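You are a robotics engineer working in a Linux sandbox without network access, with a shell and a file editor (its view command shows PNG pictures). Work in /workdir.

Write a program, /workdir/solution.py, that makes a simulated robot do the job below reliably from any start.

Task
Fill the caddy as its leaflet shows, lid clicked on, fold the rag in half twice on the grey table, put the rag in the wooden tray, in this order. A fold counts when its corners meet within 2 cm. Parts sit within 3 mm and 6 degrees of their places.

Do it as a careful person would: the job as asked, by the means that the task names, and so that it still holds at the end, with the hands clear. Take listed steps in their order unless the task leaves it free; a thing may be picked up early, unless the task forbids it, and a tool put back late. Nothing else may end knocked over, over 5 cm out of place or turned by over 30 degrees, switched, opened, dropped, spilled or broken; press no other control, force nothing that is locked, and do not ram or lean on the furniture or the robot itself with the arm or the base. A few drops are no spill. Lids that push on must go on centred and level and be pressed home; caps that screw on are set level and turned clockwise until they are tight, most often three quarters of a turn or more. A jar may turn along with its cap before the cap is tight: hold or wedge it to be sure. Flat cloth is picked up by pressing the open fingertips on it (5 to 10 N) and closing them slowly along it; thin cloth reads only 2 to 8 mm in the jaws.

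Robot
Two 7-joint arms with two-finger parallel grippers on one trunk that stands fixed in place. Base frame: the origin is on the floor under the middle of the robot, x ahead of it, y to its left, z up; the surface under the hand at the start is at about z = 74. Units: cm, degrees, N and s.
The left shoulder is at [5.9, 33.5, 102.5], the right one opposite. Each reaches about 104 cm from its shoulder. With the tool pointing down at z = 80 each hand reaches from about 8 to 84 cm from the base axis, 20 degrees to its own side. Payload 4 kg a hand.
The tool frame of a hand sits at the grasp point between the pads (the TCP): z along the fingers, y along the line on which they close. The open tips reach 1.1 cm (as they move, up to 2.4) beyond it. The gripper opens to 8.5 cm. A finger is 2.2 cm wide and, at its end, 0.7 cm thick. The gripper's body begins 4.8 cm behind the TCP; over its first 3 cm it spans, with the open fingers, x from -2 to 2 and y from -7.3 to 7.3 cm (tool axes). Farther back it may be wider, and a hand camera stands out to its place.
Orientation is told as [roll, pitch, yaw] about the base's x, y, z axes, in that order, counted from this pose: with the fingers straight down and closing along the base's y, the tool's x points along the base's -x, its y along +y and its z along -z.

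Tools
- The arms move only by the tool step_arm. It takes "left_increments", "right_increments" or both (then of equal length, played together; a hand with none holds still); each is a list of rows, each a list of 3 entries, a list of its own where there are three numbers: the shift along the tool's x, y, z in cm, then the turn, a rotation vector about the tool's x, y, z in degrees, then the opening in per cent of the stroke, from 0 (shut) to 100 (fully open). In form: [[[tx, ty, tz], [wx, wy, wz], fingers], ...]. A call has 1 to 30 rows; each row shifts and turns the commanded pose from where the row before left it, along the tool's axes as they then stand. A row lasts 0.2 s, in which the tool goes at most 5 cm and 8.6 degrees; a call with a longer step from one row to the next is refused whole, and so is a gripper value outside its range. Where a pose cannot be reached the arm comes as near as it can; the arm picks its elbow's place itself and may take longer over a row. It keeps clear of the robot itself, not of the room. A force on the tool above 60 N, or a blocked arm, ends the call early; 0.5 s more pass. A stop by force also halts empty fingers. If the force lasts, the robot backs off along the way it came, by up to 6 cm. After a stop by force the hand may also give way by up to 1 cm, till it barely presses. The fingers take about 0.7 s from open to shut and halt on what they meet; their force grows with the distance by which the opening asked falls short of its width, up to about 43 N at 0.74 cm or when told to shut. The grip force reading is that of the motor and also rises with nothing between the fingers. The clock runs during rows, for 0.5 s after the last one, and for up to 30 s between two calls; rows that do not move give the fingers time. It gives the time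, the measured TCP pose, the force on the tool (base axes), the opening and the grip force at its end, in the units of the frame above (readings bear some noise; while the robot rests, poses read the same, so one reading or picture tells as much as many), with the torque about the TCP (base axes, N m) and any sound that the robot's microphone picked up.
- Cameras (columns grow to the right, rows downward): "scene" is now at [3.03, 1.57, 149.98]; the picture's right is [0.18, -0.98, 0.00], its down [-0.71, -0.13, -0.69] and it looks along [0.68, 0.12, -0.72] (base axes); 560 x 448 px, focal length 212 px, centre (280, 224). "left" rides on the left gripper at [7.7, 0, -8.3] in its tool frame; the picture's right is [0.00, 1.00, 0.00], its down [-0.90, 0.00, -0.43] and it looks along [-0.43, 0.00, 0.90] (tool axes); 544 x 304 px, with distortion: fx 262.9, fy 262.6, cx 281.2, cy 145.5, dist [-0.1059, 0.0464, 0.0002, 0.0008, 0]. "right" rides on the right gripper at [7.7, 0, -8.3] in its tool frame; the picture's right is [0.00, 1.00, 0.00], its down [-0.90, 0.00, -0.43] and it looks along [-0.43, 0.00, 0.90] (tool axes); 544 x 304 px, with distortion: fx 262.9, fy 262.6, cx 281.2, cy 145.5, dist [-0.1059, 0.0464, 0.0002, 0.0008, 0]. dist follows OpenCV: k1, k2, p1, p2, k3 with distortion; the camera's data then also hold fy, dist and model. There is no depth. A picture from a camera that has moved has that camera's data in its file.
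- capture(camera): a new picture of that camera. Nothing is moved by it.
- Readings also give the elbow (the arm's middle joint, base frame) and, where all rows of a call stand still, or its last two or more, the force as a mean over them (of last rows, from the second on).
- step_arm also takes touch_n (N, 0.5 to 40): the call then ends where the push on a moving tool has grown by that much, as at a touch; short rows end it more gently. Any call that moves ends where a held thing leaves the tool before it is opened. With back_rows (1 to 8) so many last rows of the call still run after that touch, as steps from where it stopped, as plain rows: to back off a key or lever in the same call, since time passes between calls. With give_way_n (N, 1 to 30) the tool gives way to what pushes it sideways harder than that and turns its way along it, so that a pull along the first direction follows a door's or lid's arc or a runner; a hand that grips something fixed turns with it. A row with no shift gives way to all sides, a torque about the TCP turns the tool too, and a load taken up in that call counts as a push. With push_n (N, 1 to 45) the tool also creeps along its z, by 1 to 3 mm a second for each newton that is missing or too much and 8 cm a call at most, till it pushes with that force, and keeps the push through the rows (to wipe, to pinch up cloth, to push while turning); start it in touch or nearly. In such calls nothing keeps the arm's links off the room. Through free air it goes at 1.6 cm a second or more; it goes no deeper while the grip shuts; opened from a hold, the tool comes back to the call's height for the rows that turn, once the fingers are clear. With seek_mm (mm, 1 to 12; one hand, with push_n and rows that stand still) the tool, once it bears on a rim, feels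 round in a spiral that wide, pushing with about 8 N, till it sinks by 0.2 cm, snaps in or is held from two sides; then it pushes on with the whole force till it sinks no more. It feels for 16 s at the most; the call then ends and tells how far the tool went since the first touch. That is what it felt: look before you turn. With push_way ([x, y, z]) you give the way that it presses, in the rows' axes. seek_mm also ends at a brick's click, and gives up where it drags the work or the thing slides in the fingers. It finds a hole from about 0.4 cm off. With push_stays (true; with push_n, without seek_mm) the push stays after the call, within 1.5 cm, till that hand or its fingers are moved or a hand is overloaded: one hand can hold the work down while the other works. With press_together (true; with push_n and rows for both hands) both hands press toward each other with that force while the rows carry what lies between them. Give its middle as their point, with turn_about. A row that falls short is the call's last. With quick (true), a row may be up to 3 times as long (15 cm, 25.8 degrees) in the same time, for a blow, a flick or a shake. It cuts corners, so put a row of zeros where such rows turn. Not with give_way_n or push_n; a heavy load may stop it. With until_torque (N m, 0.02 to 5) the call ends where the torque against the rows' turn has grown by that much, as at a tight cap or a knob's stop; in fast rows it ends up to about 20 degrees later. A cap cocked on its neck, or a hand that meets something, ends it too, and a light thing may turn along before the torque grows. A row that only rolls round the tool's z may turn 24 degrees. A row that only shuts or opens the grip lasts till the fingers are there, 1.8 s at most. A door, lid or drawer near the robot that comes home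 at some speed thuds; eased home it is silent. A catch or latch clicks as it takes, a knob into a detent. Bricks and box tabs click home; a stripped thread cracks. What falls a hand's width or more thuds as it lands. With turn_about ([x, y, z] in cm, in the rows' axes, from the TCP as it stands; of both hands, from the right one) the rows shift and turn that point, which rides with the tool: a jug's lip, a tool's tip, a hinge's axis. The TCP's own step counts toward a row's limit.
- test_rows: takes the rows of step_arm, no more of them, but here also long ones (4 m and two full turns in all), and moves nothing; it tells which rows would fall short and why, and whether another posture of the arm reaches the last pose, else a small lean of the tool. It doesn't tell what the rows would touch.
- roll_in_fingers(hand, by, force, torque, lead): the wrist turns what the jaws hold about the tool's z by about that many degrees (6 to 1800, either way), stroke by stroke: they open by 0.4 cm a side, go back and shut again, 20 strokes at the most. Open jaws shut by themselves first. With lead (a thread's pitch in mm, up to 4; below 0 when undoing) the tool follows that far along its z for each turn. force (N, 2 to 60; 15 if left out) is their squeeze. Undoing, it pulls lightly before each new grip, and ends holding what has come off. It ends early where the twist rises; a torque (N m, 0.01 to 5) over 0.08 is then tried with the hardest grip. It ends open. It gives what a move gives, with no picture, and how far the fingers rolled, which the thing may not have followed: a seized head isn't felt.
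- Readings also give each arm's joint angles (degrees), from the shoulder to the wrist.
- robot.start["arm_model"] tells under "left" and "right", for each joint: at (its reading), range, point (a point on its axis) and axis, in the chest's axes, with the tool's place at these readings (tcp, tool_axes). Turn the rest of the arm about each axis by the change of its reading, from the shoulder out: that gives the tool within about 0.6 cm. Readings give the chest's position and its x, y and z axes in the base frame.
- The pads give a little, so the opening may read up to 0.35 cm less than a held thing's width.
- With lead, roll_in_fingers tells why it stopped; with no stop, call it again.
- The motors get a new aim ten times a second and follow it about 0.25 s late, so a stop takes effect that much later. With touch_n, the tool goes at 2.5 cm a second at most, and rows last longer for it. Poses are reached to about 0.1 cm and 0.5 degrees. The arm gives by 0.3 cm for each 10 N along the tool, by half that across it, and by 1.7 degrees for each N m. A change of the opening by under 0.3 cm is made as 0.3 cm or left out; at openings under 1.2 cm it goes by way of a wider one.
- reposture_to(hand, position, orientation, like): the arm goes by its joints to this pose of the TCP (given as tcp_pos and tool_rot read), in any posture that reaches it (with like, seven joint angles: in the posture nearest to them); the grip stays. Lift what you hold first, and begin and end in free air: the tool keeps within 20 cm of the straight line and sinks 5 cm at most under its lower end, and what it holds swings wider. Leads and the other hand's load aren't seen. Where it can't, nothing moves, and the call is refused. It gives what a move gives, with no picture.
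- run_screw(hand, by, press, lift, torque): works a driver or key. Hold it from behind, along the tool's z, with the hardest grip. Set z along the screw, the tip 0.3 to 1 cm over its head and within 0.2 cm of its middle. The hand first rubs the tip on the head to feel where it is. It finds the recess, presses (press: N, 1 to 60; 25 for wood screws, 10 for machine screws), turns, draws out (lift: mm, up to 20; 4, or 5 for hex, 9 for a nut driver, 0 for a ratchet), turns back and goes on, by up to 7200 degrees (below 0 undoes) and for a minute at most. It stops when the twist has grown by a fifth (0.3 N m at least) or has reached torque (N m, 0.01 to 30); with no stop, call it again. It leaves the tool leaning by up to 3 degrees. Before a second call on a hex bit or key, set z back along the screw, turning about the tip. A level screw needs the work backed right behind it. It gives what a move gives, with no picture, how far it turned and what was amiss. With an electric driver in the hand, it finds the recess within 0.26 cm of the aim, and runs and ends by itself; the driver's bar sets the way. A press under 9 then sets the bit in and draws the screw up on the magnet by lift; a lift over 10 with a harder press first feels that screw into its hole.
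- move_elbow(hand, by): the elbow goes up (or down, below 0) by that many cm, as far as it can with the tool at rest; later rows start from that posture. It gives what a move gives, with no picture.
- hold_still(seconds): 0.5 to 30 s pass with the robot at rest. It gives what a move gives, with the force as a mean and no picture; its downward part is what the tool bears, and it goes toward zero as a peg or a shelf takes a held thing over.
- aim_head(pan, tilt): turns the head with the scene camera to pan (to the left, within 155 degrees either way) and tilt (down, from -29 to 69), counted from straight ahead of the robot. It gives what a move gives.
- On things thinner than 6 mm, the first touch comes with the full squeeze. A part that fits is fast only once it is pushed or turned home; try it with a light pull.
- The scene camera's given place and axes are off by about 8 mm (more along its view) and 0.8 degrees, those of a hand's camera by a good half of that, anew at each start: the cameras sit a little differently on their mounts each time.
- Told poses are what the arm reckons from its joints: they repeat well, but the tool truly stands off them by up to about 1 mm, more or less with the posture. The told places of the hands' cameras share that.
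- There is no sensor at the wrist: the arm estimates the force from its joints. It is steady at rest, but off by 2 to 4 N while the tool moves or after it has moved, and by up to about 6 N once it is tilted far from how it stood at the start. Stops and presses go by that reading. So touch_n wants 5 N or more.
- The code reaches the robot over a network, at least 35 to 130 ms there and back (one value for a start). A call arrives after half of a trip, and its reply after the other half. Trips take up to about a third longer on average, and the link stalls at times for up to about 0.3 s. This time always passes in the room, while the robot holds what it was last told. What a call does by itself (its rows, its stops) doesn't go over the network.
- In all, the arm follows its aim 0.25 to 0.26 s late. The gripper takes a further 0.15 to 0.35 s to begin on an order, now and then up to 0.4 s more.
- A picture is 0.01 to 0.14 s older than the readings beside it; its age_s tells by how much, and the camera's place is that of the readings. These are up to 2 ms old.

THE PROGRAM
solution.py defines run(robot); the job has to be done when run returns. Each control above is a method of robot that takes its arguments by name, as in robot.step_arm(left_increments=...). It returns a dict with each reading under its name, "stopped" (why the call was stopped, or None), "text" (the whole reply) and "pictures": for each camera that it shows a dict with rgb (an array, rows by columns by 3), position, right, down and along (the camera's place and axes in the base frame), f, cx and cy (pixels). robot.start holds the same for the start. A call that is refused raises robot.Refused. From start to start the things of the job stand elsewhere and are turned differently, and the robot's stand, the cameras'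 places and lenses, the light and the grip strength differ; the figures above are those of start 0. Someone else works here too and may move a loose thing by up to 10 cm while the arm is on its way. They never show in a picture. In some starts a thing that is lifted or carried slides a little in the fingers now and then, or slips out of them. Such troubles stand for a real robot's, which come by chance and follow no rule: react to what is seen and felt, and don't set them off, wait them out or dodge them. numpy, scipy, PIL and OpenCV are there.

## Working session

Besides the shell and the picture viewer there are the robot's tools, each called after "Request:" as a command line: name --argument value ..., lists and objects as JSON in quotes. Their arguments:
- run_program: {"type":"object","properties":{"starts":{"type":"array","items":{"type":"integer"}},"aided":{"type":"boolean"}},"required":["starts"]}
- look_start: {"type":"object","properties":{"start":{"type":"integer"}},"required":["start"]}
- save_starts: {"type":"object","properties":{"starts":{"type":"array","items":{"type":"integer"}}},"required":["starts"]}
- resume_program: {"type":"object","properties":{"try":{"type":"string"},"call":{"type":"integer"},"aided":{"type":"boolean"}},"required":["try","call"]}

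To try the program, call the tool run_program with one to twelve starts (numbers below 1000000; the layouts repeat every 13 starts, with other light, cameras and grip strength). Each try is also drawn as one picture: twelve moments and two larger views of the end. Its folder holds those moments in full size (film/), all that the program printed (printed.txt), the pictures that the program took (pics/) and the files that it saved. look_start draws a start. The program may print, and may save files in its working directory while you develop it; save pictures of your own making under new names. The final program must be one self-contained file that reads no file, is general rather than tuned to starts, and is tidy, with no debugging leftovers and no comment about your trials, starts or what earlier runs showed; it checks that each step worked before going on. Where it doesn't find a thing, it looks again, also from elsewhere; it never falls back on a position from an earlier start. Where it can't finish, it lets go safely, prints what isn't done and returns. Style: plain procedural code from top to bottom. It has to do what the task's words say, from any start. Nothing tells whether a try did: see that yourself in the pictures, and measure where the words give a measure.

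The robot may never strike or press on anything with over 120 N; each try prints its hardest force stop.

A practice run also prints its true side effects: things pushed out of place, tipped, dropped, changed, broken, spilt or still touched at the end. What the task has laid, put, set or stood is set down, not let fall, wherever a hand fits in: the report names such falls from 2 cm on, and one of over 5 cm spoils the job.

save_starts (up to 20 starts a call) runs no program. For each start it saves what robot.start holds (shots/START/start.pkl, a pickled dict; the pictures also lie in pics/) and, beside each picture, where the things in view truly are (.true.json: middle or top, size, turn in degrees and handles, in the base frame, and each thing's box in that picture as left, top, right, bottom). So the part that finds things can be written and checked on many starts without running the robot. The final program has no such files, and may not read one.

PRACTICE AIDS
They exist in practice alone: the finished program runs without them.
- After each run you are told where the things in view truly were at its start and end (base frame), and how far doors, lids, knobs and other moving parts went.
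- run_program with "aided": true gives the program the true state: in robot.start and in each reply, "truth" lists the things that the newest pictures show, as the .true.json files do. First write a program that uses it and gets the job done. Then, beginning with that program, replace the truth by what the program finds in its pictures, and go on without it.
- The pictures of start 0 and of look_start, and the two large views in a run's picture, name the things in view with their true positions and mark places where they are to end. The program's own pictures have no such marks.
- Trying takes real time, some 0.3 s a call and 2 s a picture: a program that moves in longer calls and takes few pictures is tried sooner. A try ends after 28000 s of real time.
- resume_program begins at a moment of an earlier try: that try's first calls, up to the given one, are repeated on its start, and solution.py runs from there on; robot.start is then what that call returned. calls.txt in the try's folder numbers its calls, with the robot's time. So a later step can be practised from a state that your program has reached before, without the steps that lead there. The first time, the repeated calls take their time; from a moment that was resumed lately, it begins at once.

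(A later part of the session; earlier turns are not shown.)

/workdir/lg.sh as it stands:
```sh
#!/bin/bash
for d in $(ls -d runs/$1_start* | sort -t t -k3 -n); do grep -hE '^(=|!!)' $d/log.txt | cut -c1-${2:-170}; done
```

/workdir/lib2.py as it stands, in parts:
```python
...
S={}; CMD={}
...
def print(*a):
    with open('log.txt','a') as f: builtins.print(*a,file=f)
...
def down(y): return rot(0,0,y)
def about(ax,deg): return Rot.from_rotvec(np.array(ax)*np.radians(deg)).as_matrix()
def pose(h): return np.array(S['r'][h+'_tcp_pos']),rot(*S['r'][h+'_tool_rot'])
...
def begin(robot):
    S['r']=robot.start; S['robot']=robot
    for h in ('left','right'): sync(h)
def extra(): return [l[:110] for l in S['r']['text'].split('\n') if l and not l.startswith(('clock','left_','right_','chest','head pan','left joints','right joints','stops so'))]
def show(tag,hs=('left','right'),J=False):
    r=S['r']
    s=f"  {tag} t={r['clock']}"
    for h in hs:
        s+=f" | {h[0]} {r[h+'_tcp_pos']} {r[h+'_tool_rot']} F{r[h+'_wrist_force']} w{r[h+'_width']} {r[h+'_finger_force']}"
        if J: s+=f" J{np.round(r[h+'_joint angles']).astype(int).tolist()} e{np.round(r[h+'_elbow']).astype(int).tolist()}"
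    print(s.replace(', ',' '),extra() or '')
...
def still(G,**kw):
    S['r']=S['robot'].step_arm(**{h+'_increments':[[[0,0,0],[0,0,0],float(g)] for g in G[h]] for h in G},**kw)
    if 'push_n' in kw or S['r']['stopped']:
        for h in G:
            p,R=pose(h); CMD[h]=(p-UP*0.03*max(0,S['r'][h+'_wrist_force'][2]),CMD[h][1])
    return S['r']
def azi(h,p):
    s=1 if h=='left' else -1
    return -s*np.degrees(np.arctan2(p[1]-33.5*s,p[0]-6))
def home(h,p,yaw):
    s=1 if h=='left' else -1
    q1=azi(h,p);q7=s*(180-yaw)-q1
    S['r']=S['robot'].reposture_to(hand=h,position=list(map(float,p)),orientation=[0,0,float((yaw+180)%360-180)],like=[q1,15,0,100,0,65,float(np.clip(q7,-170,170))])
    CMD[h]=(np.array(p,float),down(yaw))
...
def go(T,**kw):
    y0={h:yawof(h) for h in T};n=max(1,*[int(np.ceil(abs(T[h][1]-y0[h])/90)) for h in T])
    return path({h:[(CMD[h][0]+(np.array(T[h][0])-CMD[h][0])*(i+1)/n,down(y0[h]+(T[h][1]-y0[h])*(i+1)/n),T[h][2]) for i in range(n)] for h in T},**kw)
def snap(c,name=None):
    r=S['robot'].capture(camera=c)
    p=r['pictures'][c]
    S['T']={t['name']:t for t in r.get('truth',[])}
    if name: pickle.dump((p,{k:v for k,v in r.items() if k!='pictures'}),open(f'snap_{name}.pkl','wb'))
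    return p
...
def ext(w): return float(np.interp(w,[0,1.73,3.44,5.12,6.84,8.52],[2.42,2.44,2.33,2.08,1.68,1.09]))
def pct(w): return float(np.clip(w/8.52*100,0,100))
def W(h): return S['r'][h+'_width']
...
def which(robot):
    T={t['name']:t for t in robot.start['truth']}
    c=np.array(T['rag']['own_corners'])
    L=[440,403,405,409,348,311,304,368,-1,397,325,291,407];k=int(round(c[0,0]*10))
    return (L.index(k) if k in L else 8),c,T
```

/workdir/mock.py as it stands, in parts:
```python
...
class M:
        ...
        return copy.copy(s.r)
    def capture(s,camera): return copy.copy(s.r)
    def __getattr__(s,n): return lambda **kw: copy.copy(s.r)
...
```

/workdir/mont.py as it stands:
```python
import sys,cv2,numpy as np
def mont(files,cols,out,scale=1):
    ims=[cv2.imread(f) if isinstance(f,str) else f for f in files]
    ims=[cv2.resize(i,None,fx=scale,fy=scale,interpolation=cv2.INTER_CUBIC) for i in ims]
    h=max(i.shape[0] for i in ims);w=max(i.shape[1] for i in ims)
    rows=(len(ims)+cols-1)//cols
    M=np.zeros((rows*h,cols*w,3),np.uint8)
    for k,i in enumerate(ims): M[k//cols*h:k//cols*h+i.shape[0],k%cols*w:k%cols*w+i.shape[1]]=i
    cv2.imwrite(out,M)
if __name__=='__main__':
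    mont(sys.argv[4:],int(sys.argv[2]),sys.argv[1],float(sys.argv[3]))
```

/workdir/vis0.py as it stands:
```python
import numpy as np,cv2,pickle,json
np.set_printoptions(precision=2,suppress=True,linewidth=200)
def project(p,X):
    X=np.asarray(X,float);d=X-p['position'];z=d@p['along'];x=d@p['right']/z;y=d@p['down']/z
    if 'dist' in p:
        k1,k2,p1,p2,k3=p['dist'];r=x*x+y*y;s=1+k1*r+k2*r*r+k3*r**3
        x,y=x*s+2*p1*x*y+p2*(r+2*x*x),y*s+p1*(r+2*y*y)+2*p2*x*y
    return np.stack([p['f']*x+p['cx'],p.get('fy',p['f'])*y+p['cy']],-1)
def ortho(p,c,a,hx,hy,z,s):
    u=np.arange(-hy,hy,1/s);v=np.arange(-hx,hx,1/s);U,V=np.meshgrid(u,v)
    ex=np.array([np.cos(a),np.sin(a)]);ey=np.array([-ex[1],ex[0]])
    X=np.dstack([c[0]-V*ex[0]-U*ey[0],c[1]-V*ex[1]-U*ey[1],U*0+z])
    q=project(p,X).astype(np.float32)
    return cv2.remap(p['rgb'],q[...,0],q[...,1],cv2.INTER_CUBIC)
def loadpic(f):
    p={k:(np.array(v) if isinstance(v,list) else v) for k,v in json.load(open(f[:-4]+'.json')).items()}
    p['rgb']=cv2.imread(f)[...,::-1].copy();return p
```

View /workdir/v/a.png

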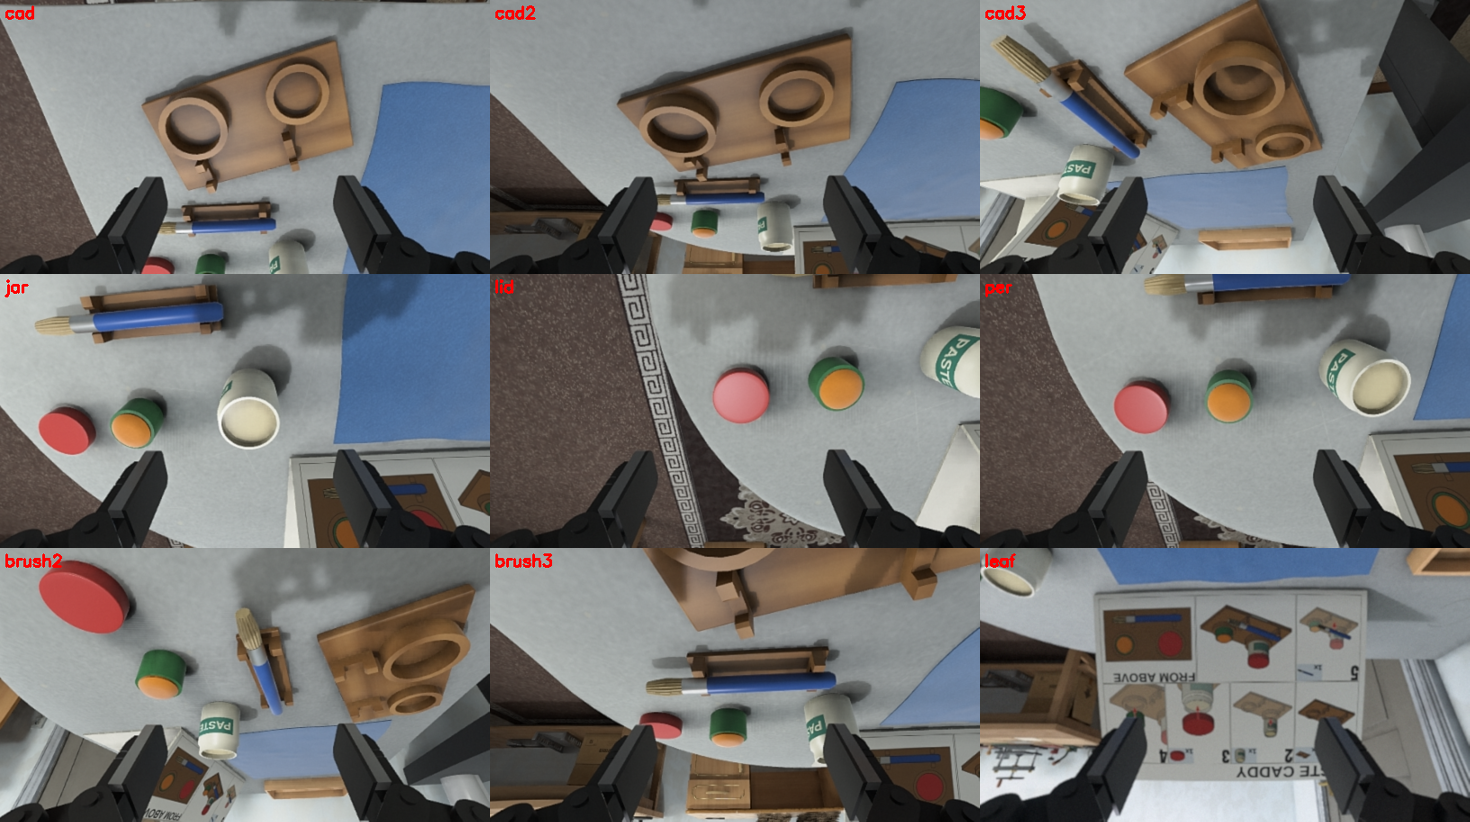

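```bash
cd /workdir && cat > cad1.py <<'E'
N=[0]
def shot(tag,cam='right'):
    N[0]+=1;snap(cam,f'{N[0]:02d}_{tag}');S.setdefault('K',{}).update(S['T']);return S['K']
def inrange(p,y,m=160):
    c=180+azi('right',p);y=c+(y-c+180)%360-180
    return y if abs(y-c)<m else None
def clearance(p,yaw,w,zt,obs):
    R=down(yaw);x,y=R[:2,0],R[:2,1];best=9
    for q,r,top in obs:
        d=np.array(q[:2])-p[:2];a,b=abs(d@x),abs(d@y)
        for hx,hy,z in ((1.1,w/2+1.3,zt),(1.5,w/2+2.5,zt+3),(2,7.3,zt+6.5)):
            if top>z-.3: best=min(best,np.hypot(max(a-hx,0),max(b-hy,0))-r)
        if top>zt+7: best=min(best,np.hypot(max(abs(d@x-7.7)-2.5,0),max(b-5.3,0))-r)
    return best
def obstacles(K,skip):
    o=[(K[n]['centre'],K[n]['size'][0]/2,K[n]['foot_top_z'][1]) for n in ('paste jar','jar lid','sponge damper') if n!=skip]
    for n in ('round brush','brush rest','paste caddy'):
        if n==skip or skip=='round brush': continue
        t=K[n];e=about(UP,t['yaw']);r=t['size'][1]/2
        o+=[(np.array(t['centre'])+e[:,0]*s,r,t['foot_top_z'][1]) for s in np.linspace(-1,1,7)*(t['size'][0]/2-r)]
    return o
def place_of(K,x,y):
    t=K['paste caddy'];p=np.array(t['centre'])+about(UP,t['yaw'])@[x,y,0];p[2]=74;return p
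def local(K,n):
    t=K['paste caddy'];d=about(UP,-t['yaw'])@(np.array(K[n]['centre'])-t['centre'])+[0,0,1.4]
    return f"{d} yaw {(K[n]['yaw']-t['yaw']+180)%360-180} tilt {K[n]['tilt']} foot {K[n]['foot_top_z']}"
def move(name,w,wo,zt,rise,xy,turn,force):
    h='right';K=S['K'];p=np.array(K[name]['centre']);p[2]=74;q=place_of(K,*xy);cy=K['paste caddy']['yaw']
    obs=obstacles(K,name)+[((S['edge']+40,S['ty']-28+k,0),3,100) for k in range(0,50,4)]
    opts=[]
    for y in (np.arange(0,360,10) if name!='round brush' else K[name]['yaw']+np.array([0,180])):
        for y2 in ([y+cy-K[name]['yaw']] if turn else np.arange(0,360,10)):
            a,b=inrange(p,y),inrange(q,y2)
            if a is None or b is None: continue
            cl=min(clearance(p,a,wo,zt,obs),clearance(q,b,wo-.5,zt+rise,[o for o in obs[:2] if np.linalg.norm(o[0][:2]-q[:2])>1]),2)
            opts.append((cl-(abs(a-180)+abs(b-180)+abs(a-b))/600,a,b,cl))
    _,a,b,cl=max(opts);g=pct(wo)
    go({h:(p+[0,0,22],a,g)});K=shot('over_'+name[-3:])
    p1=np.array(K[name]['centre']);p1[2]=74
    if np.linalg.norm(p1-p)>.3: print('= MOVED',name,p1-p)
    p=p1;go({h:(p+[0,0,14],a,g)});K=shot('near_'+name[-3:]);p=np.array(K[name]['centre']);p[2]=74;y0=K[name]['yaw']
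    z=zt-74+ext(w)
    go({h:(p+[0,0,z+3],a,g)});go({h:(p+[0,0,z],a,g)},step=1)
    still({h:[pct(w+.5),pct(w),pct(w-.3),pct(w-.9),pct(w-.9),pct(w-.9)]});g=pct(w-.9);show('grip',[h]);o=f'= {name} yaw {a:.0f} {b:.0f} cl {cl:.1f} w {W(h)}'
    hz=max(z+rise+2.5,z+4 if name=='paste jar' else 0)
    go({h:(p+[0,0,z+1],a,g)},step=1);go({h:(p+[0,0,z+9],a,g)});K=shot('held_'+name[-3:]);show('held',[h])
    o+=f" in {pose(h)[1].T@(np.array(K[name]['centre'])-pose(h)[0])}"
    go({h:(q+[0,0,z+9],b,g)});K=shot('above_'+name[-3:]);q=place_of(K,*xy)
    o+=f" {pose(h)[1].T@(np.array(K[name]['centre'])-pose(h)[0])} t{K[name]['tilt']}"
    go({h:(q+[0,0,z+rise+2.4],b,g)});K=shot('low_'+name[-3:])
    go({h:(q+[0,0,z+rise-1],b,g)},step=.25,touch_n=6);show('touch',[h]);o+=f" touch {pose(h)[0][2]-74-z:.2f} F{S['r']['right_wrist_force'][2]}"
    if force:
        still({h:[g]*12},push_n=force);show('pushed',[h]);o+=f" push {pose(h)[0][2]-74-z:.2f} F{S['r']['right_wrist_force'][2]} {extra()}"
    g=pct(w+1.2);still({h:[pct(w),g,g,g]})
    go({h:(pose(h)[0]+[0,0,3],b,g)},step=1.5);go({h:(q+[0,0,20],b,100)});K=shot('done_'+name[-3:])
    print(o,'\n=    ',local(K,name))
def caddy(T):
    h='right';S['K']=dict(T);K=S['K'];m=np.mean([K[n]['centre'] for n in ('paste jar','jar lid','paste caddy')],0);m[2]=74
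    home(h,m+[-4,0,32],180);still({h:[100]*2});shot('scene','scene');shot('wide0')
    c=place_of(K,0,0)
    for y,z in ((90,18),(180,26),(270,18)):
        go({h:(c+[0,0,z],y,100)});shot(f'cal{y}')
    move('paste jar',5,7.5,77.3,.8,(-5,2),True,0)
    move('jar lid',5.2,7.2,74.35,6.2,(-5,2),False,25)
    move('sponge damper',4.2,6.2,75.8,.8,(5,2),False,0)
    move('round brush',1.4,3.4,75.05,.35,(0,-3.4),True,0)
    print('= end',*[f'\n=   {n} {local(K,n)}' for n in ('paste jar','jar lid')],K['paste caddy']['centre'],T['paste caddy']['centre'])
E
cat > main.py <<'E'
def run(robot):
    import os
    begin(robot);k=int(os.getcwd().split('start')[-1])
    s,c,T=which(robot)
    S['edge']=T['grey table']['top'][0]-29;S['ty']=T['grey table']['top'][1]
    print('== start',k)
    try: caddy(T)
    except Abort: snap('right');snap('scene')
E
cat lib2.py cad1.py main.py > solution.py && sed -i 's/def capture(s,camera): return copy.copy(s.r)/def capture(s,camera): return copy.copy(s.r)/' mock.py && python3 mock.py 0 1 2 3 4 5 6 7 8 9 10 11 12; grep -h "yaw.*cl" /tmp/mock_start{0,1,6}/log.txt | cut -c1-50
```

```text
mock ok 0 90.3
mock ok 1 95.4
mock ok 2 86.1
mock ok 3 93.9
mock ok 4 87.7
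mock ok 5 91.2
mock ok 6 87.1
mock ok 7 89.5
mock ok 8 88.3
mock ok 9 93.4
mock ok 10 87.5
mock ok 11 89.9
mock ok 12 91.5
= paste jar yaw 330 178 cl 1.3 w 4.1 in [ 0.   0. 
= jar lid yaw 110 180 cl 2.0 w 4.3 in [ 0.   0.  1
= sponge damper yaw 60 180 cl 2.0 w 3.3 in [ 0.   
= round brush yaw 104 92 cl 2.0 w 0.5 in [ 0.   0.
= paste jar yaw 30 135 cl 1.9 w 4.1 in [ 0.   0.  
= jar lid yaw 150 180 cl 2.0 w 4.3 in [ 0.   0.  1
= sponge damper yaw 90 180 cl 2.0 w 3.3 in [ 0.   
= round brush yaw 274 108 cl 2.0 w 0.5 in [ 0.   0
= paste jar yaw 180 305 cl 2.0 w 4.1 in [ 0.   0. 
= jar lid yaw 180 180 cl -1.0 w 4.3 in [ 0.   0.  
= sponge damper yaw 180 180 cl 2.0 w 3.3 in [ 0.  
= round brush yaw 251 284 cl 2.0 w 0.5 in [ 0.   0
```

Request:
run_program --starts '[0,1,2,5]' --aided true

```text
start 0: the program ran to its end; ended at 46 s after 32 calls; force stops 0; side effects: none; picture: runs/029_start0/film.png
truly, at the start (base frame, cm): paste caddy middle [49.2, -24.7, 75.4], turned -88.0 degrees; paste jar middle [71.3, -11.2, 77.0], turned 64.0 degrees; sponge damper middle [70.8, -19.3, 75.7], turned -79.0 degrees; round brush middle [60.2, -26.9, 75.9], turned -76.0 degrees; jar lid middle [80.4, -25.3, 74.7], turned -108.0 degrees; rag middle [59.5, 10.2, 74.1], its own corners [[44.0, 29.0, 74.1], [44.1, -7.2, 74.1], [74.1, -8.0, 74.1], [74.0, 28.2, 74.3]], 100% lying open; grey table top [70.3, 11.0, 74.0], turned -90.0 degrees; wooden tray top [59.3, 46.5, 74.5], turned -90.0 degrees; brush rest middle [59.7, -25.4, 74.9], turned -76.0 degrees
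truly, at the end (base frame, cm): paste caddy middle [49.2, -24.7, 75.4], turned -88.0 degrees; paste jar middle [50.9, -19.6, 78.0], turned -84.0 degrees; sponge damper middle [70.8, -19.3, 75.7], turned -79.0 degrees; round brush middle [60.2, -26.9, 75.9], turned -76.0 degrees; jar lid middle [80.4, -25.3, 74.7], turned -108.0 degrees; rag middle [59.5, 10.2, 74.1], its own corners [[44.0, 29.0, 74.1], [44.1, -7.2, 74.1], [74.1, -8.0, 74.1], [74.0, 28.2, 74.3]], 100% lying open; grey table top [70.3, 11.0, 74.0], turned -90.0 degrees; wooden tray top [59.3, 46.5, 74.5], turned -90.0 degrees; brush rest middle [59.7, -25.4, 74.9], turned -76.0 degrees; leaflet middle [88.9, 11.3, 87.3], turned -91.0 degrees

start 1: the program ran to its end; ended at 115 s after 88 calls; force stops 0; side effects: none; picture: runs/029_start1/film.png
truly, at the start (base frame, cm): paste caddy middle [46.6, -33.9, 75.4], turned 108.0 degrees; paste jar middle [66.6, -29.0, 77.0], turned 3.0 degrees; sponge damper middle [69.1, -39.9, 75.7], turned -18.0 degrees; round brush middle [59.5, -38.5, 75.9], turned -86.0 degrees; jar lid middle [70.6, -48.4, 74.7], turned 173.0 degrees; rag middle [56.9, -2.7, 74.1], its own corners [[40.3, 15.1, 74.1], [42.6, -21.0, 74.1], [72.6, -19.9, 74.1], [70.3, 16.2, 74.3]], 100% lying open; grey table top [65.3, -4.0, 74.0], turned -90.0 degrees; wooden tray top [54.3, 31.5, 74.5], turned -90.0 degrees; brush rest middle [59.2, -37.1, 74.9], turned -86.0 degrees; wooden tray middle [54.3, 31.5, 75.5], turned -90.0 degrees; leaflet middle [83.3, -3.4, 87.3], turned -89.0 degrees
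truly, at the end (base frame, cm): paste caddy middle [46.6, -33.9, 75.4], turned 108.0 degrees; paste jar middle [46.3, -39.3, 78.0], turned 110.0 degrees; sponge damper middle [43.1, -29.8, 76.7], turned 63.0 degrees; round brush middle [49.8, -32.8, 76.6], turned 108.0 degrees; jar lid middle [46.3, -39.3, 80.8], turned -146.0 degrees; rag middle [56.9, -2.7, 74.1], its own corners [[40.3, 15.1, 74.1], [42.6, -21.0, 74.1], [72.6, -19.9, 74.1], [70.3, 16.2, 74.3]], 100% lying open; grey table top [65.3, -4.0, 74.0], turned -90.0 degrees; wooden tray top [54.3, 31.5, 74.5], turned -90.0 degrees; brush rest middle [59.2, -37.1, 74.9], turned -86.0 degrees; wooden tray middle [54.3, 31.5, 75.5], turned -90.0 degrees; leaflet middle [83.3, -3.4, 87.3], turned -89.0 degrees

start 2: the program ran to its end; ended at 44 s after 32 calls; force stops 0; side effects: none; picture: runs/029_start2/film.png
truly, at the start (base frame, cm): paste caddy middle [48.2, -24.2, 75.4], turned -96.0 degrees; paste jar middle [66.5, -21.1, 77.0], turned 37.0 degrees; sponge damper middle [75.7, -18.0, 75.7], turned 22.0 degrees; round brush middle [59.0, -21.1, 75.9], turned -84.0 degrees; jar lid middle [76.2, -33.6, 74.7], turned 78.0 degrees; rag middle [54.5, 4.2, 74.1], its own corners [[40.5, 24.2, 74.1], [37.7, -12.0, 74.1], [67.6, -15.1, 74.1], [70.4, 21.0, 74.3]], 100% lying open; grey table top [65.3, 6.0, 74.0], turned -90.0 degrees; wooden tray top [54.3, 41.5, 74.5], turned -90.0 degrees; brush rest middle [58.6, -19.6, 74.9], turned -84.0 degrees
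truly, at the end (base frame, cm): paste caddy middle [48.2, -24.1, 75.4], turned -96.0 degrees; paste jar middle [50.8, -19.4, 78.0], turned -96.0 degrees; sponge damper middle [75.7, -18.0, 75.7], turned 22.0 degrees; round brush middle [59.0, -21.1, 75.9], turned -84.0 degrees; jar lid middle [76.2, -33.6, 74.7], turned 78.0 degrees; rag middle [54.5, 4.2, 74.1], its own corners [[40.5, 24.2, 74.1], [37.7, -12.0, 74.1], [67.6, -15.1, 74.1], [70.4, 21.0, 74.3]], 100% lying open; grey table top [65.3, 6.0, 74.0], turned -90.0 degrees; wooden tray top [54.3, 41.5, 74.5], turned -90.0 degrees; brush rest middle [58.6, -19.6, 74.9], turned -84.0 degrees

start 5: the program ran to its end; ended at 111 s after 88 calls; force stops 0; side effects: none; picture: runs/029_start5/film.png
truly, at the start (base frame, cm): paste caddy middle [40.8, -48.3, 75.4], turned -2.0 degrees; paste jar middle [63.2, -32.7, 77.0], turned -65.0 degrees; sponge damper middle [71.5, -43.0, 75.7], turned 75.0 degrees; round brush middle [56.3, -37.5, 75.9], turned -87.0 degrees; jar lid middle [55.1, -50.5, 74.7], turned -12.0 degrees; rag middle [49.8, -7.5, 74.1], its own corners [[31.1, 8.1, 74.1], [37.9, -27.4, 74.1], [67.5, -22.7, 74.1], [60.8, 12.9, 74.3]], 100% lying open; grey table top [60.3, -4.0, 74.0], turned -90.0 degrees; wooden tray top [49.3, 31.5, 74.5], turned -90.0 degrees; brush rest middle [56.0, -36.0, 74.9], turned -87.0 degrees
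truly, at the end (base frame, cm): paste caddy middle [40.9, -48.3, 75.4], turned -2.0 degrees; paste jar middle [36.0, -46.1, 78.0], turned -3.0 degrees; sponge damper middle [45.9, -46.5, 76.7], turned 116.0 degrees; round brush middle [40.8, -51.7, 76.6], turned -2.0 degrees; jar lid middle [36.0, -46.1, 80.8], turned -14.0 degrees; rag middle [49.8, -7.5, 74.1], its own corners [[31.1, 8.1, 74.1], [37.9, -27.4, 74.1], [67.5, -22.7, 74.1], [60.8, 12.9, 74.3]], 100% lying open; grey table top [60.3, -4.0, 74.0], turned -90.0 degrees; wooden tray top [49.3, 31.5, 74.5], turned -90.0 degrees; brush rest middle [56.1, -36.0, 74.9], turned -87.0 degrees
```

```bash
cd /workdir && ./lg.sh 029 260
```

```text
== start 0
= paste jar yaw 330 178 cl 1.3 w 4.99 in [-0.1 -0.   2.4] [-0.1 -0.   2.4] t0 touch 0.96 F0.5 
=     [-5.   1.9  4. ] yaw 4.0 tilt 0 foot [75.0, 81.0]
!! None ['right hand out of reach, approached as far as the arm can: row 8 (row 8: joint 4 at its end (1 is at the shoul']
== start 1
= paste jar yaw 30 135 cl 1.9 w 4.99 in [-0.1 -0.   2.4] [-0.1 -0.   2.3] t0 touch 0.91 F1.0 
=     [-5.  2.  4.] yaw 0.0 tilt 0 foot [75.0, 81.0]
= jar lid yaw 150 180 cl 2.0 w 5.21 in [ 0.1 -0.   1.7] [ 0.1 -0.   1.7] t0 touch 6.27 F2.3 push 4.33 F17.4 ['heard: snap'] 
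=     [-5.   2.   6.8] yaw 106.0 tilt 0 foot [80.1, 81.5]
= sponge damper yaw 90 170 cl 2.0 w 4.15 in [ 0.1 -0.   2.3] [0.1 0.1 2.3] t0 touch 1.06 F2.5 
=     [5.  2.1 2.7] yaw -45.0 tilt 0 foot [75.0, 78.4]
= round brush yaw 274 108 cl 1.2 w 1.32 in [-0.1 -0.   1.5] [-0.   0.   1.6] t15 touch 0.88 F2.6 
=     [ 0.1 -3.4  2.6] yaw 0.0 tilt 15 foot [75.7, 77.4]
= end 
=   paste jar [-5.  2.  4.] yaw 2.0 tilt 0 foot [75.0, 81.0] 
=   jar lid [-5.   2.   6.8] yaw 106.0 tilt 0 foot [80.1, 81.5] [46.6, -33.9, 75.4] [46.6, -33.9, 75.4]
== start 2
= paste jar yaw 340 207 cl 2.0 w 4.92 in [-0.1  0.   2.3] [0.  0.  2.3] t0 touch 0.89 F0.2 
=     [-4.9  2.1  4. ] yaw 0.0 tilt 0 foot [75.0, 81.0]
!! None ['right hand out of reach, approached as far as the arm can: row 9 (row 9: joint 4 at its end (1 is at the shoul']
== start 5
= paste jar yaw 30 93 cl 2.0 w 4.97 in [-0.  -0.   2.3] [-0.1  0.   2.3] t0 touch 0.86 F-1.0 
=     [-4.9  2.   4. ] yaw 0.0 tilt 0 foot [75.0, 81.0]
= jar lid yaw 200 200 cl 1.8 w 5.11 in [ 0.1 -0.   1.6] [0.1 0.  1.6] t0 touch 6.07 F-1.4 push 5.42 F21.8 [] 
=     [-4.9  2.   6.8] yaw -12.0 tilt 0 foot [80.1, 81.5]
= sponge damper yaw 140 180 cl 2.0 w 4.2 in [0.2 0.  2.1] [0.3 0.  2.1] t0 touch 1.71 F-1.0 
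=     [4.9 2.  2.7] yaw 118.0 tilt 0 foot [75.0, 78.4]
= round brush yaw 93 178 cl 1.2 w 1.32 in [-0.   0.   1.5] [ 0.  -0.   1.5] t14 touch 0.60 F-1.7 
=     [ 0.  -3.4  2.6] yaw 0.0 tilt 15 foot [75.7, 77.4]
= end 
=   paste jar [-5.  2.  4.] yaw -1.0 tilt 0 foot [75.0, 81.0] 
=   jar lid [-5.   2.   6.8] yaw -12.0 tilt 0 foot [80.1, 81.5] [40.9, -48.3, 75.4] [40.8, -48.3, 75.4]
```

```bash
cd /workdir && grep -E "heard|pushed|touch t" runs/029_start5/log.txt runs/029_start1/log.txt | cut -d: -f2- | cut -c1-230 | head -14; rm -f v/a.png; cat > sm.py <<'E'
import sys,glob,pickle,cv2
from mont import mont
ims=[]
for a in sys.argv[4:]:
    r,s,idx=a.split(':')
    for i in idx.split(','):
        f=glob.glob(f'runs/{r}_start{s}/snap_{int(i):02d}_*.pkl')[0]
        im=pickle.load(open(f,'rb'))[0]['rgb'][...,::-1].copy();cv2.putText(im,f.split('snap_')[1][:-4],(5,16),0,.5,(0,0,255),1);ims.append(im)
mont(ims,int(sys.argv[2]),'v/'+sys.argv[1]+'.png',float(sys.argv[3]))
E
python3 sm.py a 3 0.85 029:5:2,4,7,9,10,13,15,16,21,22,25,27
```

```text
  touch t=41.9 | r [35.96 -46.15 80.26] [-0.1 0.1 93.3] F[0.9 0.3 -1.0] w4.97 24.7 ['stopped in row 12 (right hand): the force on the tool changed by as much as was asked; the commanded pose now ']
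  touch t=62.8 | r [35.83 -46.14 82.48] [-0.1 -0.2 -160.3] F[-1.8 -1.4 -1.4] w5.11 24.6 ['heard: snap', 'stopped in row 13 (right hand): the force on the tool changed by as much as was asked; the commanded pose now ']
  pushed t=65.8 | r [35.97 -46.16 81.83] [0.1 0.2 -160.3] F[-3.2 0.3 21.8] w5.09 24.8 
  touch t=86.0 | r [45.88 -46.49 79.73] [-0.1 -0.1 -179.9] F[-2.8 -0.8 -1.0] w4.2 23.3 ['stopped in row 8 (right hand): the force on the tool changed by as much as was asked; the commanded pose now l']
  touch t=106.8 | r [40.82 -51.7 78.09] [0.1 0.1 178.0] F[0.0 -2.0 -1.7] w1.32 16.1 ['stopped in row 11 (right hand): the force on the tool changed by as much as was asked; the commanded pose now ']
  touch t=41.0 | r [46.27 -39.32 80.31] [-0.1 -0.1 134.8] F[-1.2 -0.6 1.0] w4.99 24.1 ['stopped in row 12 (right hand): the force on the tool changed by as much as was asked; the commanded pose now ']
  touch t=62.1 | r [46.23 -39.22 82.68] [0.1 -0.1 -179.9] F[-1.8 -0.9 2.3] w5.16 23.3 ['stopped in row 12 (right hand): the force on the tool changed by as much as was asked; the commanded pose now ']
  pushed t=65.0 | r [46.38 -39.29 80.74] [0.1 0.3 -179.9] F[-1.5 0.2 17.4] w5.08 21.5 ['heard: snap']
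= jar lid yaw 150 180 cl 2.0 w 5.21 in [ 0.1 -0.   1.7] [ 0.1 -0.   1.7] t0 touch 6.27 F2.3 push 4.33 F17.4 ['heard: snap'] 
  touch t=86.8 | r [42.96 -29.77 79.08] [-0.1 0.1 170.2] F[-0.8 1.1 2.5] w4.15 23.7 ['stopped in row 11 (right hand): the force on the tool changed by as much as was asked; the commanded pose now ']
  touch t=110.5 | r [49.84 -32.83 78.37] [0.0 0.2 107.6] F[-2.1 1.2 2.6] w1.32 17.9 ['stopped in row 9 (right hand): the force on the tool changed by as much as was asked; the commanded pose now l']
```

View /workdir/v/a.png

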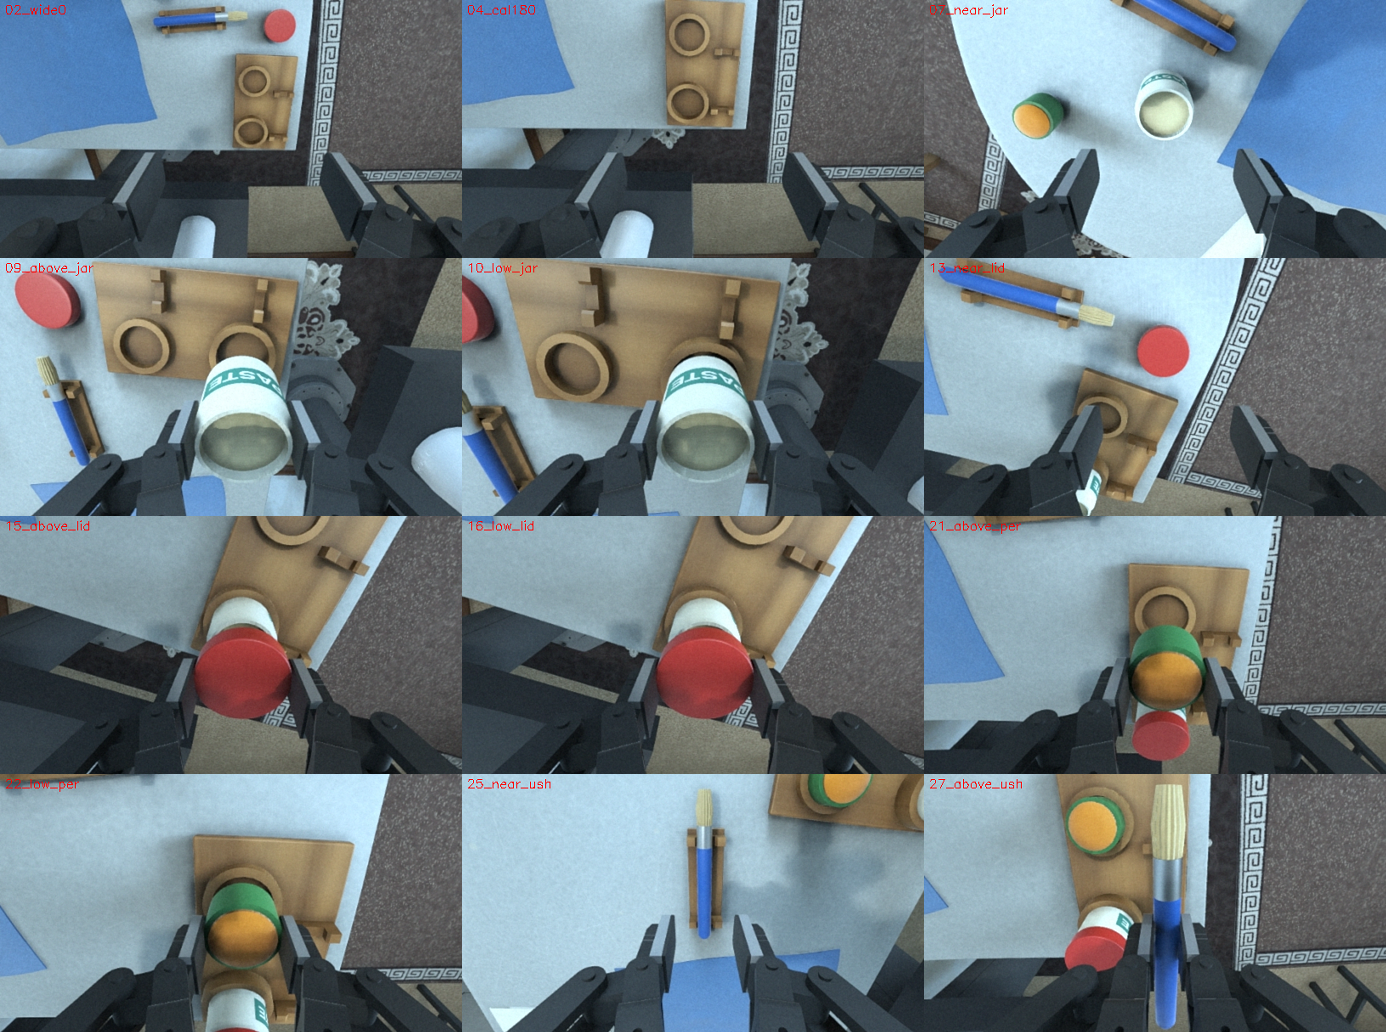

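```bash
cd /workdir && cat > col.py <<'E'
import pickle,glob,numpy as np,cv2,sys
from vis0 import project
from scipy.spatial.transform import Rotation as Rot
def P(t,v): return np.array(t['centre'])+Rot.from_euler('z',t['yaw'],degrees=True).apply(v)
def samp(p,X):
    q=project(p,X);x,y=int(q[0]),int(q[1])
    if not(3<x<540 and 3<y<190): return None
    return p['rgb'][y-1:y+2,x-1:x+2].reshape(-1,3).mean(0)
for s in (0,1,2,5):
    print('start',s)
    for f in sorted(glob.glob(f'runs/029_start{s}/snap_0[2-7]*.pkl'))+sorted(glob.glob(f'runs/029_start{s}/snap_1[23]*.pkl')):
        p,r=pickle.load(open(f,'rb'));T={t['name']:t for t in r['truth']}
        im=p['rgb'][:190].reshape(-1,3).astype(float);L=im.mean(1);sat=(im.max(1)-im.min(1))/(L+1)
        m=(sat<.3)&(L>100);g=np.median(im[m],0);o=f"{f[-14:-4]:10} {g.astype(int)}"
        for n,k,v in (('lid','jar lid',[0,0,.7]),('spo','sponge damper',[0,0,1.7]),('pas','paste jar',[0,0,2.2]),('wood','paste caddy',[0,0,-.4]),('han','round brush',[-2,0,0]),('bri','round brush',[6,0,0])):
            if k in T:
                c=samp(p,P(T[k],v))
                if c is not None: c=(c+10)/(g+10);o+=f" {n} {np.log(c[0]/c[1]):.2f},{np.log(c[2]/c[1]):.2f},{c.max():.1f}"
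        if 'rag' in T:
            c=samp(p,np.array(T['rag']['centre'])+[0,-13,0])
            if c is not None: c=(c+10)/(g+10);o+=f" rag {np.log(c[0]/c[1]):.2f},{np.log(c[2]/c[1]):.2f},{c.max():.1f}"
        print(o.replace('0.','.'))
E
python3 col.py; python3 - <<'E'
import pickle
for k in range(13):
    s=pickle.load(open(f'/workdir/shots/{k}/start.pkl','rb'));p=s['pictures']['right'];q=s['pictures']['scene']
    print(k,s['right_tcp_pos'],s['left_tcp_pos'],s['head pan, tilt'],p['rgb'].shape,round(p['f']),q['rgb'].shape,round(q['f']),'dist' in q,p.get('model'))
E
```

```text
start 0
p_02_wide0 [141 146 149] spo .44,-.76,1.3 pas .08,-.20,1.3 wood .32,-.37,1.0 han -.36,.52,1.1 bri .13,-.25,1.2 rag -.33,.34,1.0
p_03_cal90 [145 151 155] spo .40,-.52,1.3 wood .30,-.34,1.0 han -.42,.55,.9 bri .13,-.27,1.0
_04_cal180 [130 135 140] wood .30,-.37,1.1 rag -.29,.32,1.0
_05_cal270 [138 144 148] spo .41,-.53,1.3 wood .28,-.31,1.0 han -.18,.37,1.1 bri .12,-.25,1.1
6_over_jar [137 142 146] spo .43,-.74,1.3 pas .06,-.08,1.5 han -.22,.42,1.1 bri .12,-.24,1.1
7_near_jar [137 142 146] spo .44,-.68,1.3 pas .04,-.02,1.6 han -.33,.49,1.0 bri .12,-.22,1.2
start 1
p_02_wide0 [146 150 150] pas .06,-.19,1.3 wood .29,-.37,.9 han -.41,.52,1.1 bri .12,-.26,1.2 rag -.34,.32,1.0
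p_03_cal90 [152 157 158] spo .40,-.62,1.4 pas .07,-.20,1.4 wood .28,-.35,1.0 han -.39,.53,.8
_04_cal180 [153 158 159] wood .29,-.35,1.0
_05_cal270 [150 155 155] spo .36,-.46,1.4 pas .06,-.17,1.4 wood .26,-.29,1.0 han -.15,.34,1.3
6_over_jar [171 175 173] lid .69,.00,1.2 spo .42,-.73,1.3 pas .06,-.17,1.3 rag -.33,.34,.8
7_near_jar [169 174 171] lid .80,-.01,1.2 spo .43,-.70,1.3 pas .06,-.17,1.3 rag -.30,.33,1.0
2_over_lid [165 170 169] lid .99,-.04,1.2 spo .42,-.72,1.3 bri .13,-.30,.8
3_near_lid [177 182 180] lid 1.02,-.05,1.0 spo .43,-.65,1.1
start 2
p_02_wide0 [177 181 173] pas .06,-.20,1.3 wood .31,-.37,1.0 han .01,.24,.6 bri .09,-.19,.8 rag -.30,.34,1.0
p_03_cal90 [172 176 169] spo .39,-.49,1.3 pas .07,-.19,1.4 wood .29,-.37,1.1 han -.42,.55,.9 bri .13,-.29,1.1
_04_cal180 [168 172 165] wood .30,-.35,1.0 rag -.33,.32,1.0
_05_cal270 [177 181 174] lid .81,-.04,1.4 pas .02,-.15,1.4 wood .26,-.30,1.1 han -.42,.56,.9 bri .13,-.29,1.1
6_over_jar [158 162 155] spo .42,-.66,1.4 pas .02,-.01,1.6 han .26,-.23,.9 bri -.00,-.00,.9
7_near_jar [170 174 167] pas .03,.04,1.5 han .26,-.25,.9 bri -.00,.00,1.0
start 5
p_02_wide0 [147 173 185] lid .84,-.05,1.3 wood .30,-.38,1.1 han .09,.08,.5 bri .02,-.07,.8 rag -.32,.30,1.0
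p_03_cal90 [164 191 204] lid .75,-.06,1.2 wood .26,-.38,1.0 bri .12,-.25,1.1
_04_cal180 [149 175 187] wood .28,-.37,1.1 rag -.31,.29,1.0
_05_cal270 [146 161 165] lid .57,-.01,1.4 wood .21,-.29,1.1 bri .06,-.22,1.2
6_over_jar [165 196 210] spo .40,-.61,1.2 pas .08,-.21,1.2 han .17,-.01,.7 rag -.36,.35,.8
7_near_jar [187 222 237] spo .37,-.50,1.2 pas .09,-.21,1.2 han .09,.11,.6 rag -.33,.33,.8
2_over_lid [154 181 191] lid .98,-.05,1.3 wood .27,-.33,.8 han .14,.00,.6 bri -.01,-.02,.8 rag -.30,.29,1.1
3_near_lid [162 191 203] lid 1.02,-.05,1.3 han .24,-.16,.7 bri .01,-.03,.8
0 [49.8, -21.9, 104.59] [42.69, 17.02, 105.85] [10.4, 46.1] (304, 544, 3) 263 (448, 560, 3) 212 False radial
1 [45.78, -42.84, 106.15] [45.99, 2.05, 98.16] [-1.5, 54.7] (304, 544, 3) 263 (448, 560, 3) 236 False radial
2 [46.51, -28.17, 104.35] [45.3, 8.03, 106.3] [4.8, 55.0] (304, 544, 3) 263 (448, 560, 3) 274 False radial
3 [52.89, -41.17, 98.63] [45.68, 5.5, 100.51] [-2.6, 54.7] (304, 544, 3) 263 (448, 560, 3) 214 False radial
4 [44.04, -47.09, 108.71] [37.52, -2.47, 103.46] [-5.0, 57.8] (304, 544, 3) 263 (448, 560, 3) 218 False radial
5 [47.68, -48.73, 102.07] [37.36, -4.57, 99.17] [-3.4, 56.5] (304, 544, 3) 263 (448, 560, 3) 252 False radial
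6 [49.51, -56.64, 98.86] [37.61, -0.39, 105.77] [-3.2, 56.7] (304, 544, 3) 263 (448, 560, 3) 240 False radial
7 [45.31, -40.92, 100.54] [37.59, 0.8, 101.32] [-4.3, 54.9] (304, 544, 3) 263 (448, 560, 3) 216 False radial
8 [45.23, -30.22, 103.3] [53.71, 8.76, 98.7] [-0.6, 53.7] (304, 544, 3) 263 (448, 560, 3) 222 False radial
9 [46.47, -28.16, 108.61] [52.89, 12.47, 101.24] [5.5, 55.1] (304, 544, 3) 263 (448, 560, 3) 262 False radial
10 [42.9, -33.4, 107.02] [54.04, 5.55, 106.99] [4.1, 57.9] (304, 544, 3) 263 (448, 560, 3) 282 False radial
11 [41.19, -47.29, 107.62] [37.65, -0.35, 108.18] [-5.6, 58.8] (304, 544, 3) 263 (448, 560, 3) 219 False radial
12 [46.33, -28.4, 108.0] [53.43, 9.88, 100.22] [-1.1, 53.2] (304, 544, 3) 263 (448, 560, 3) 241 False radial
```

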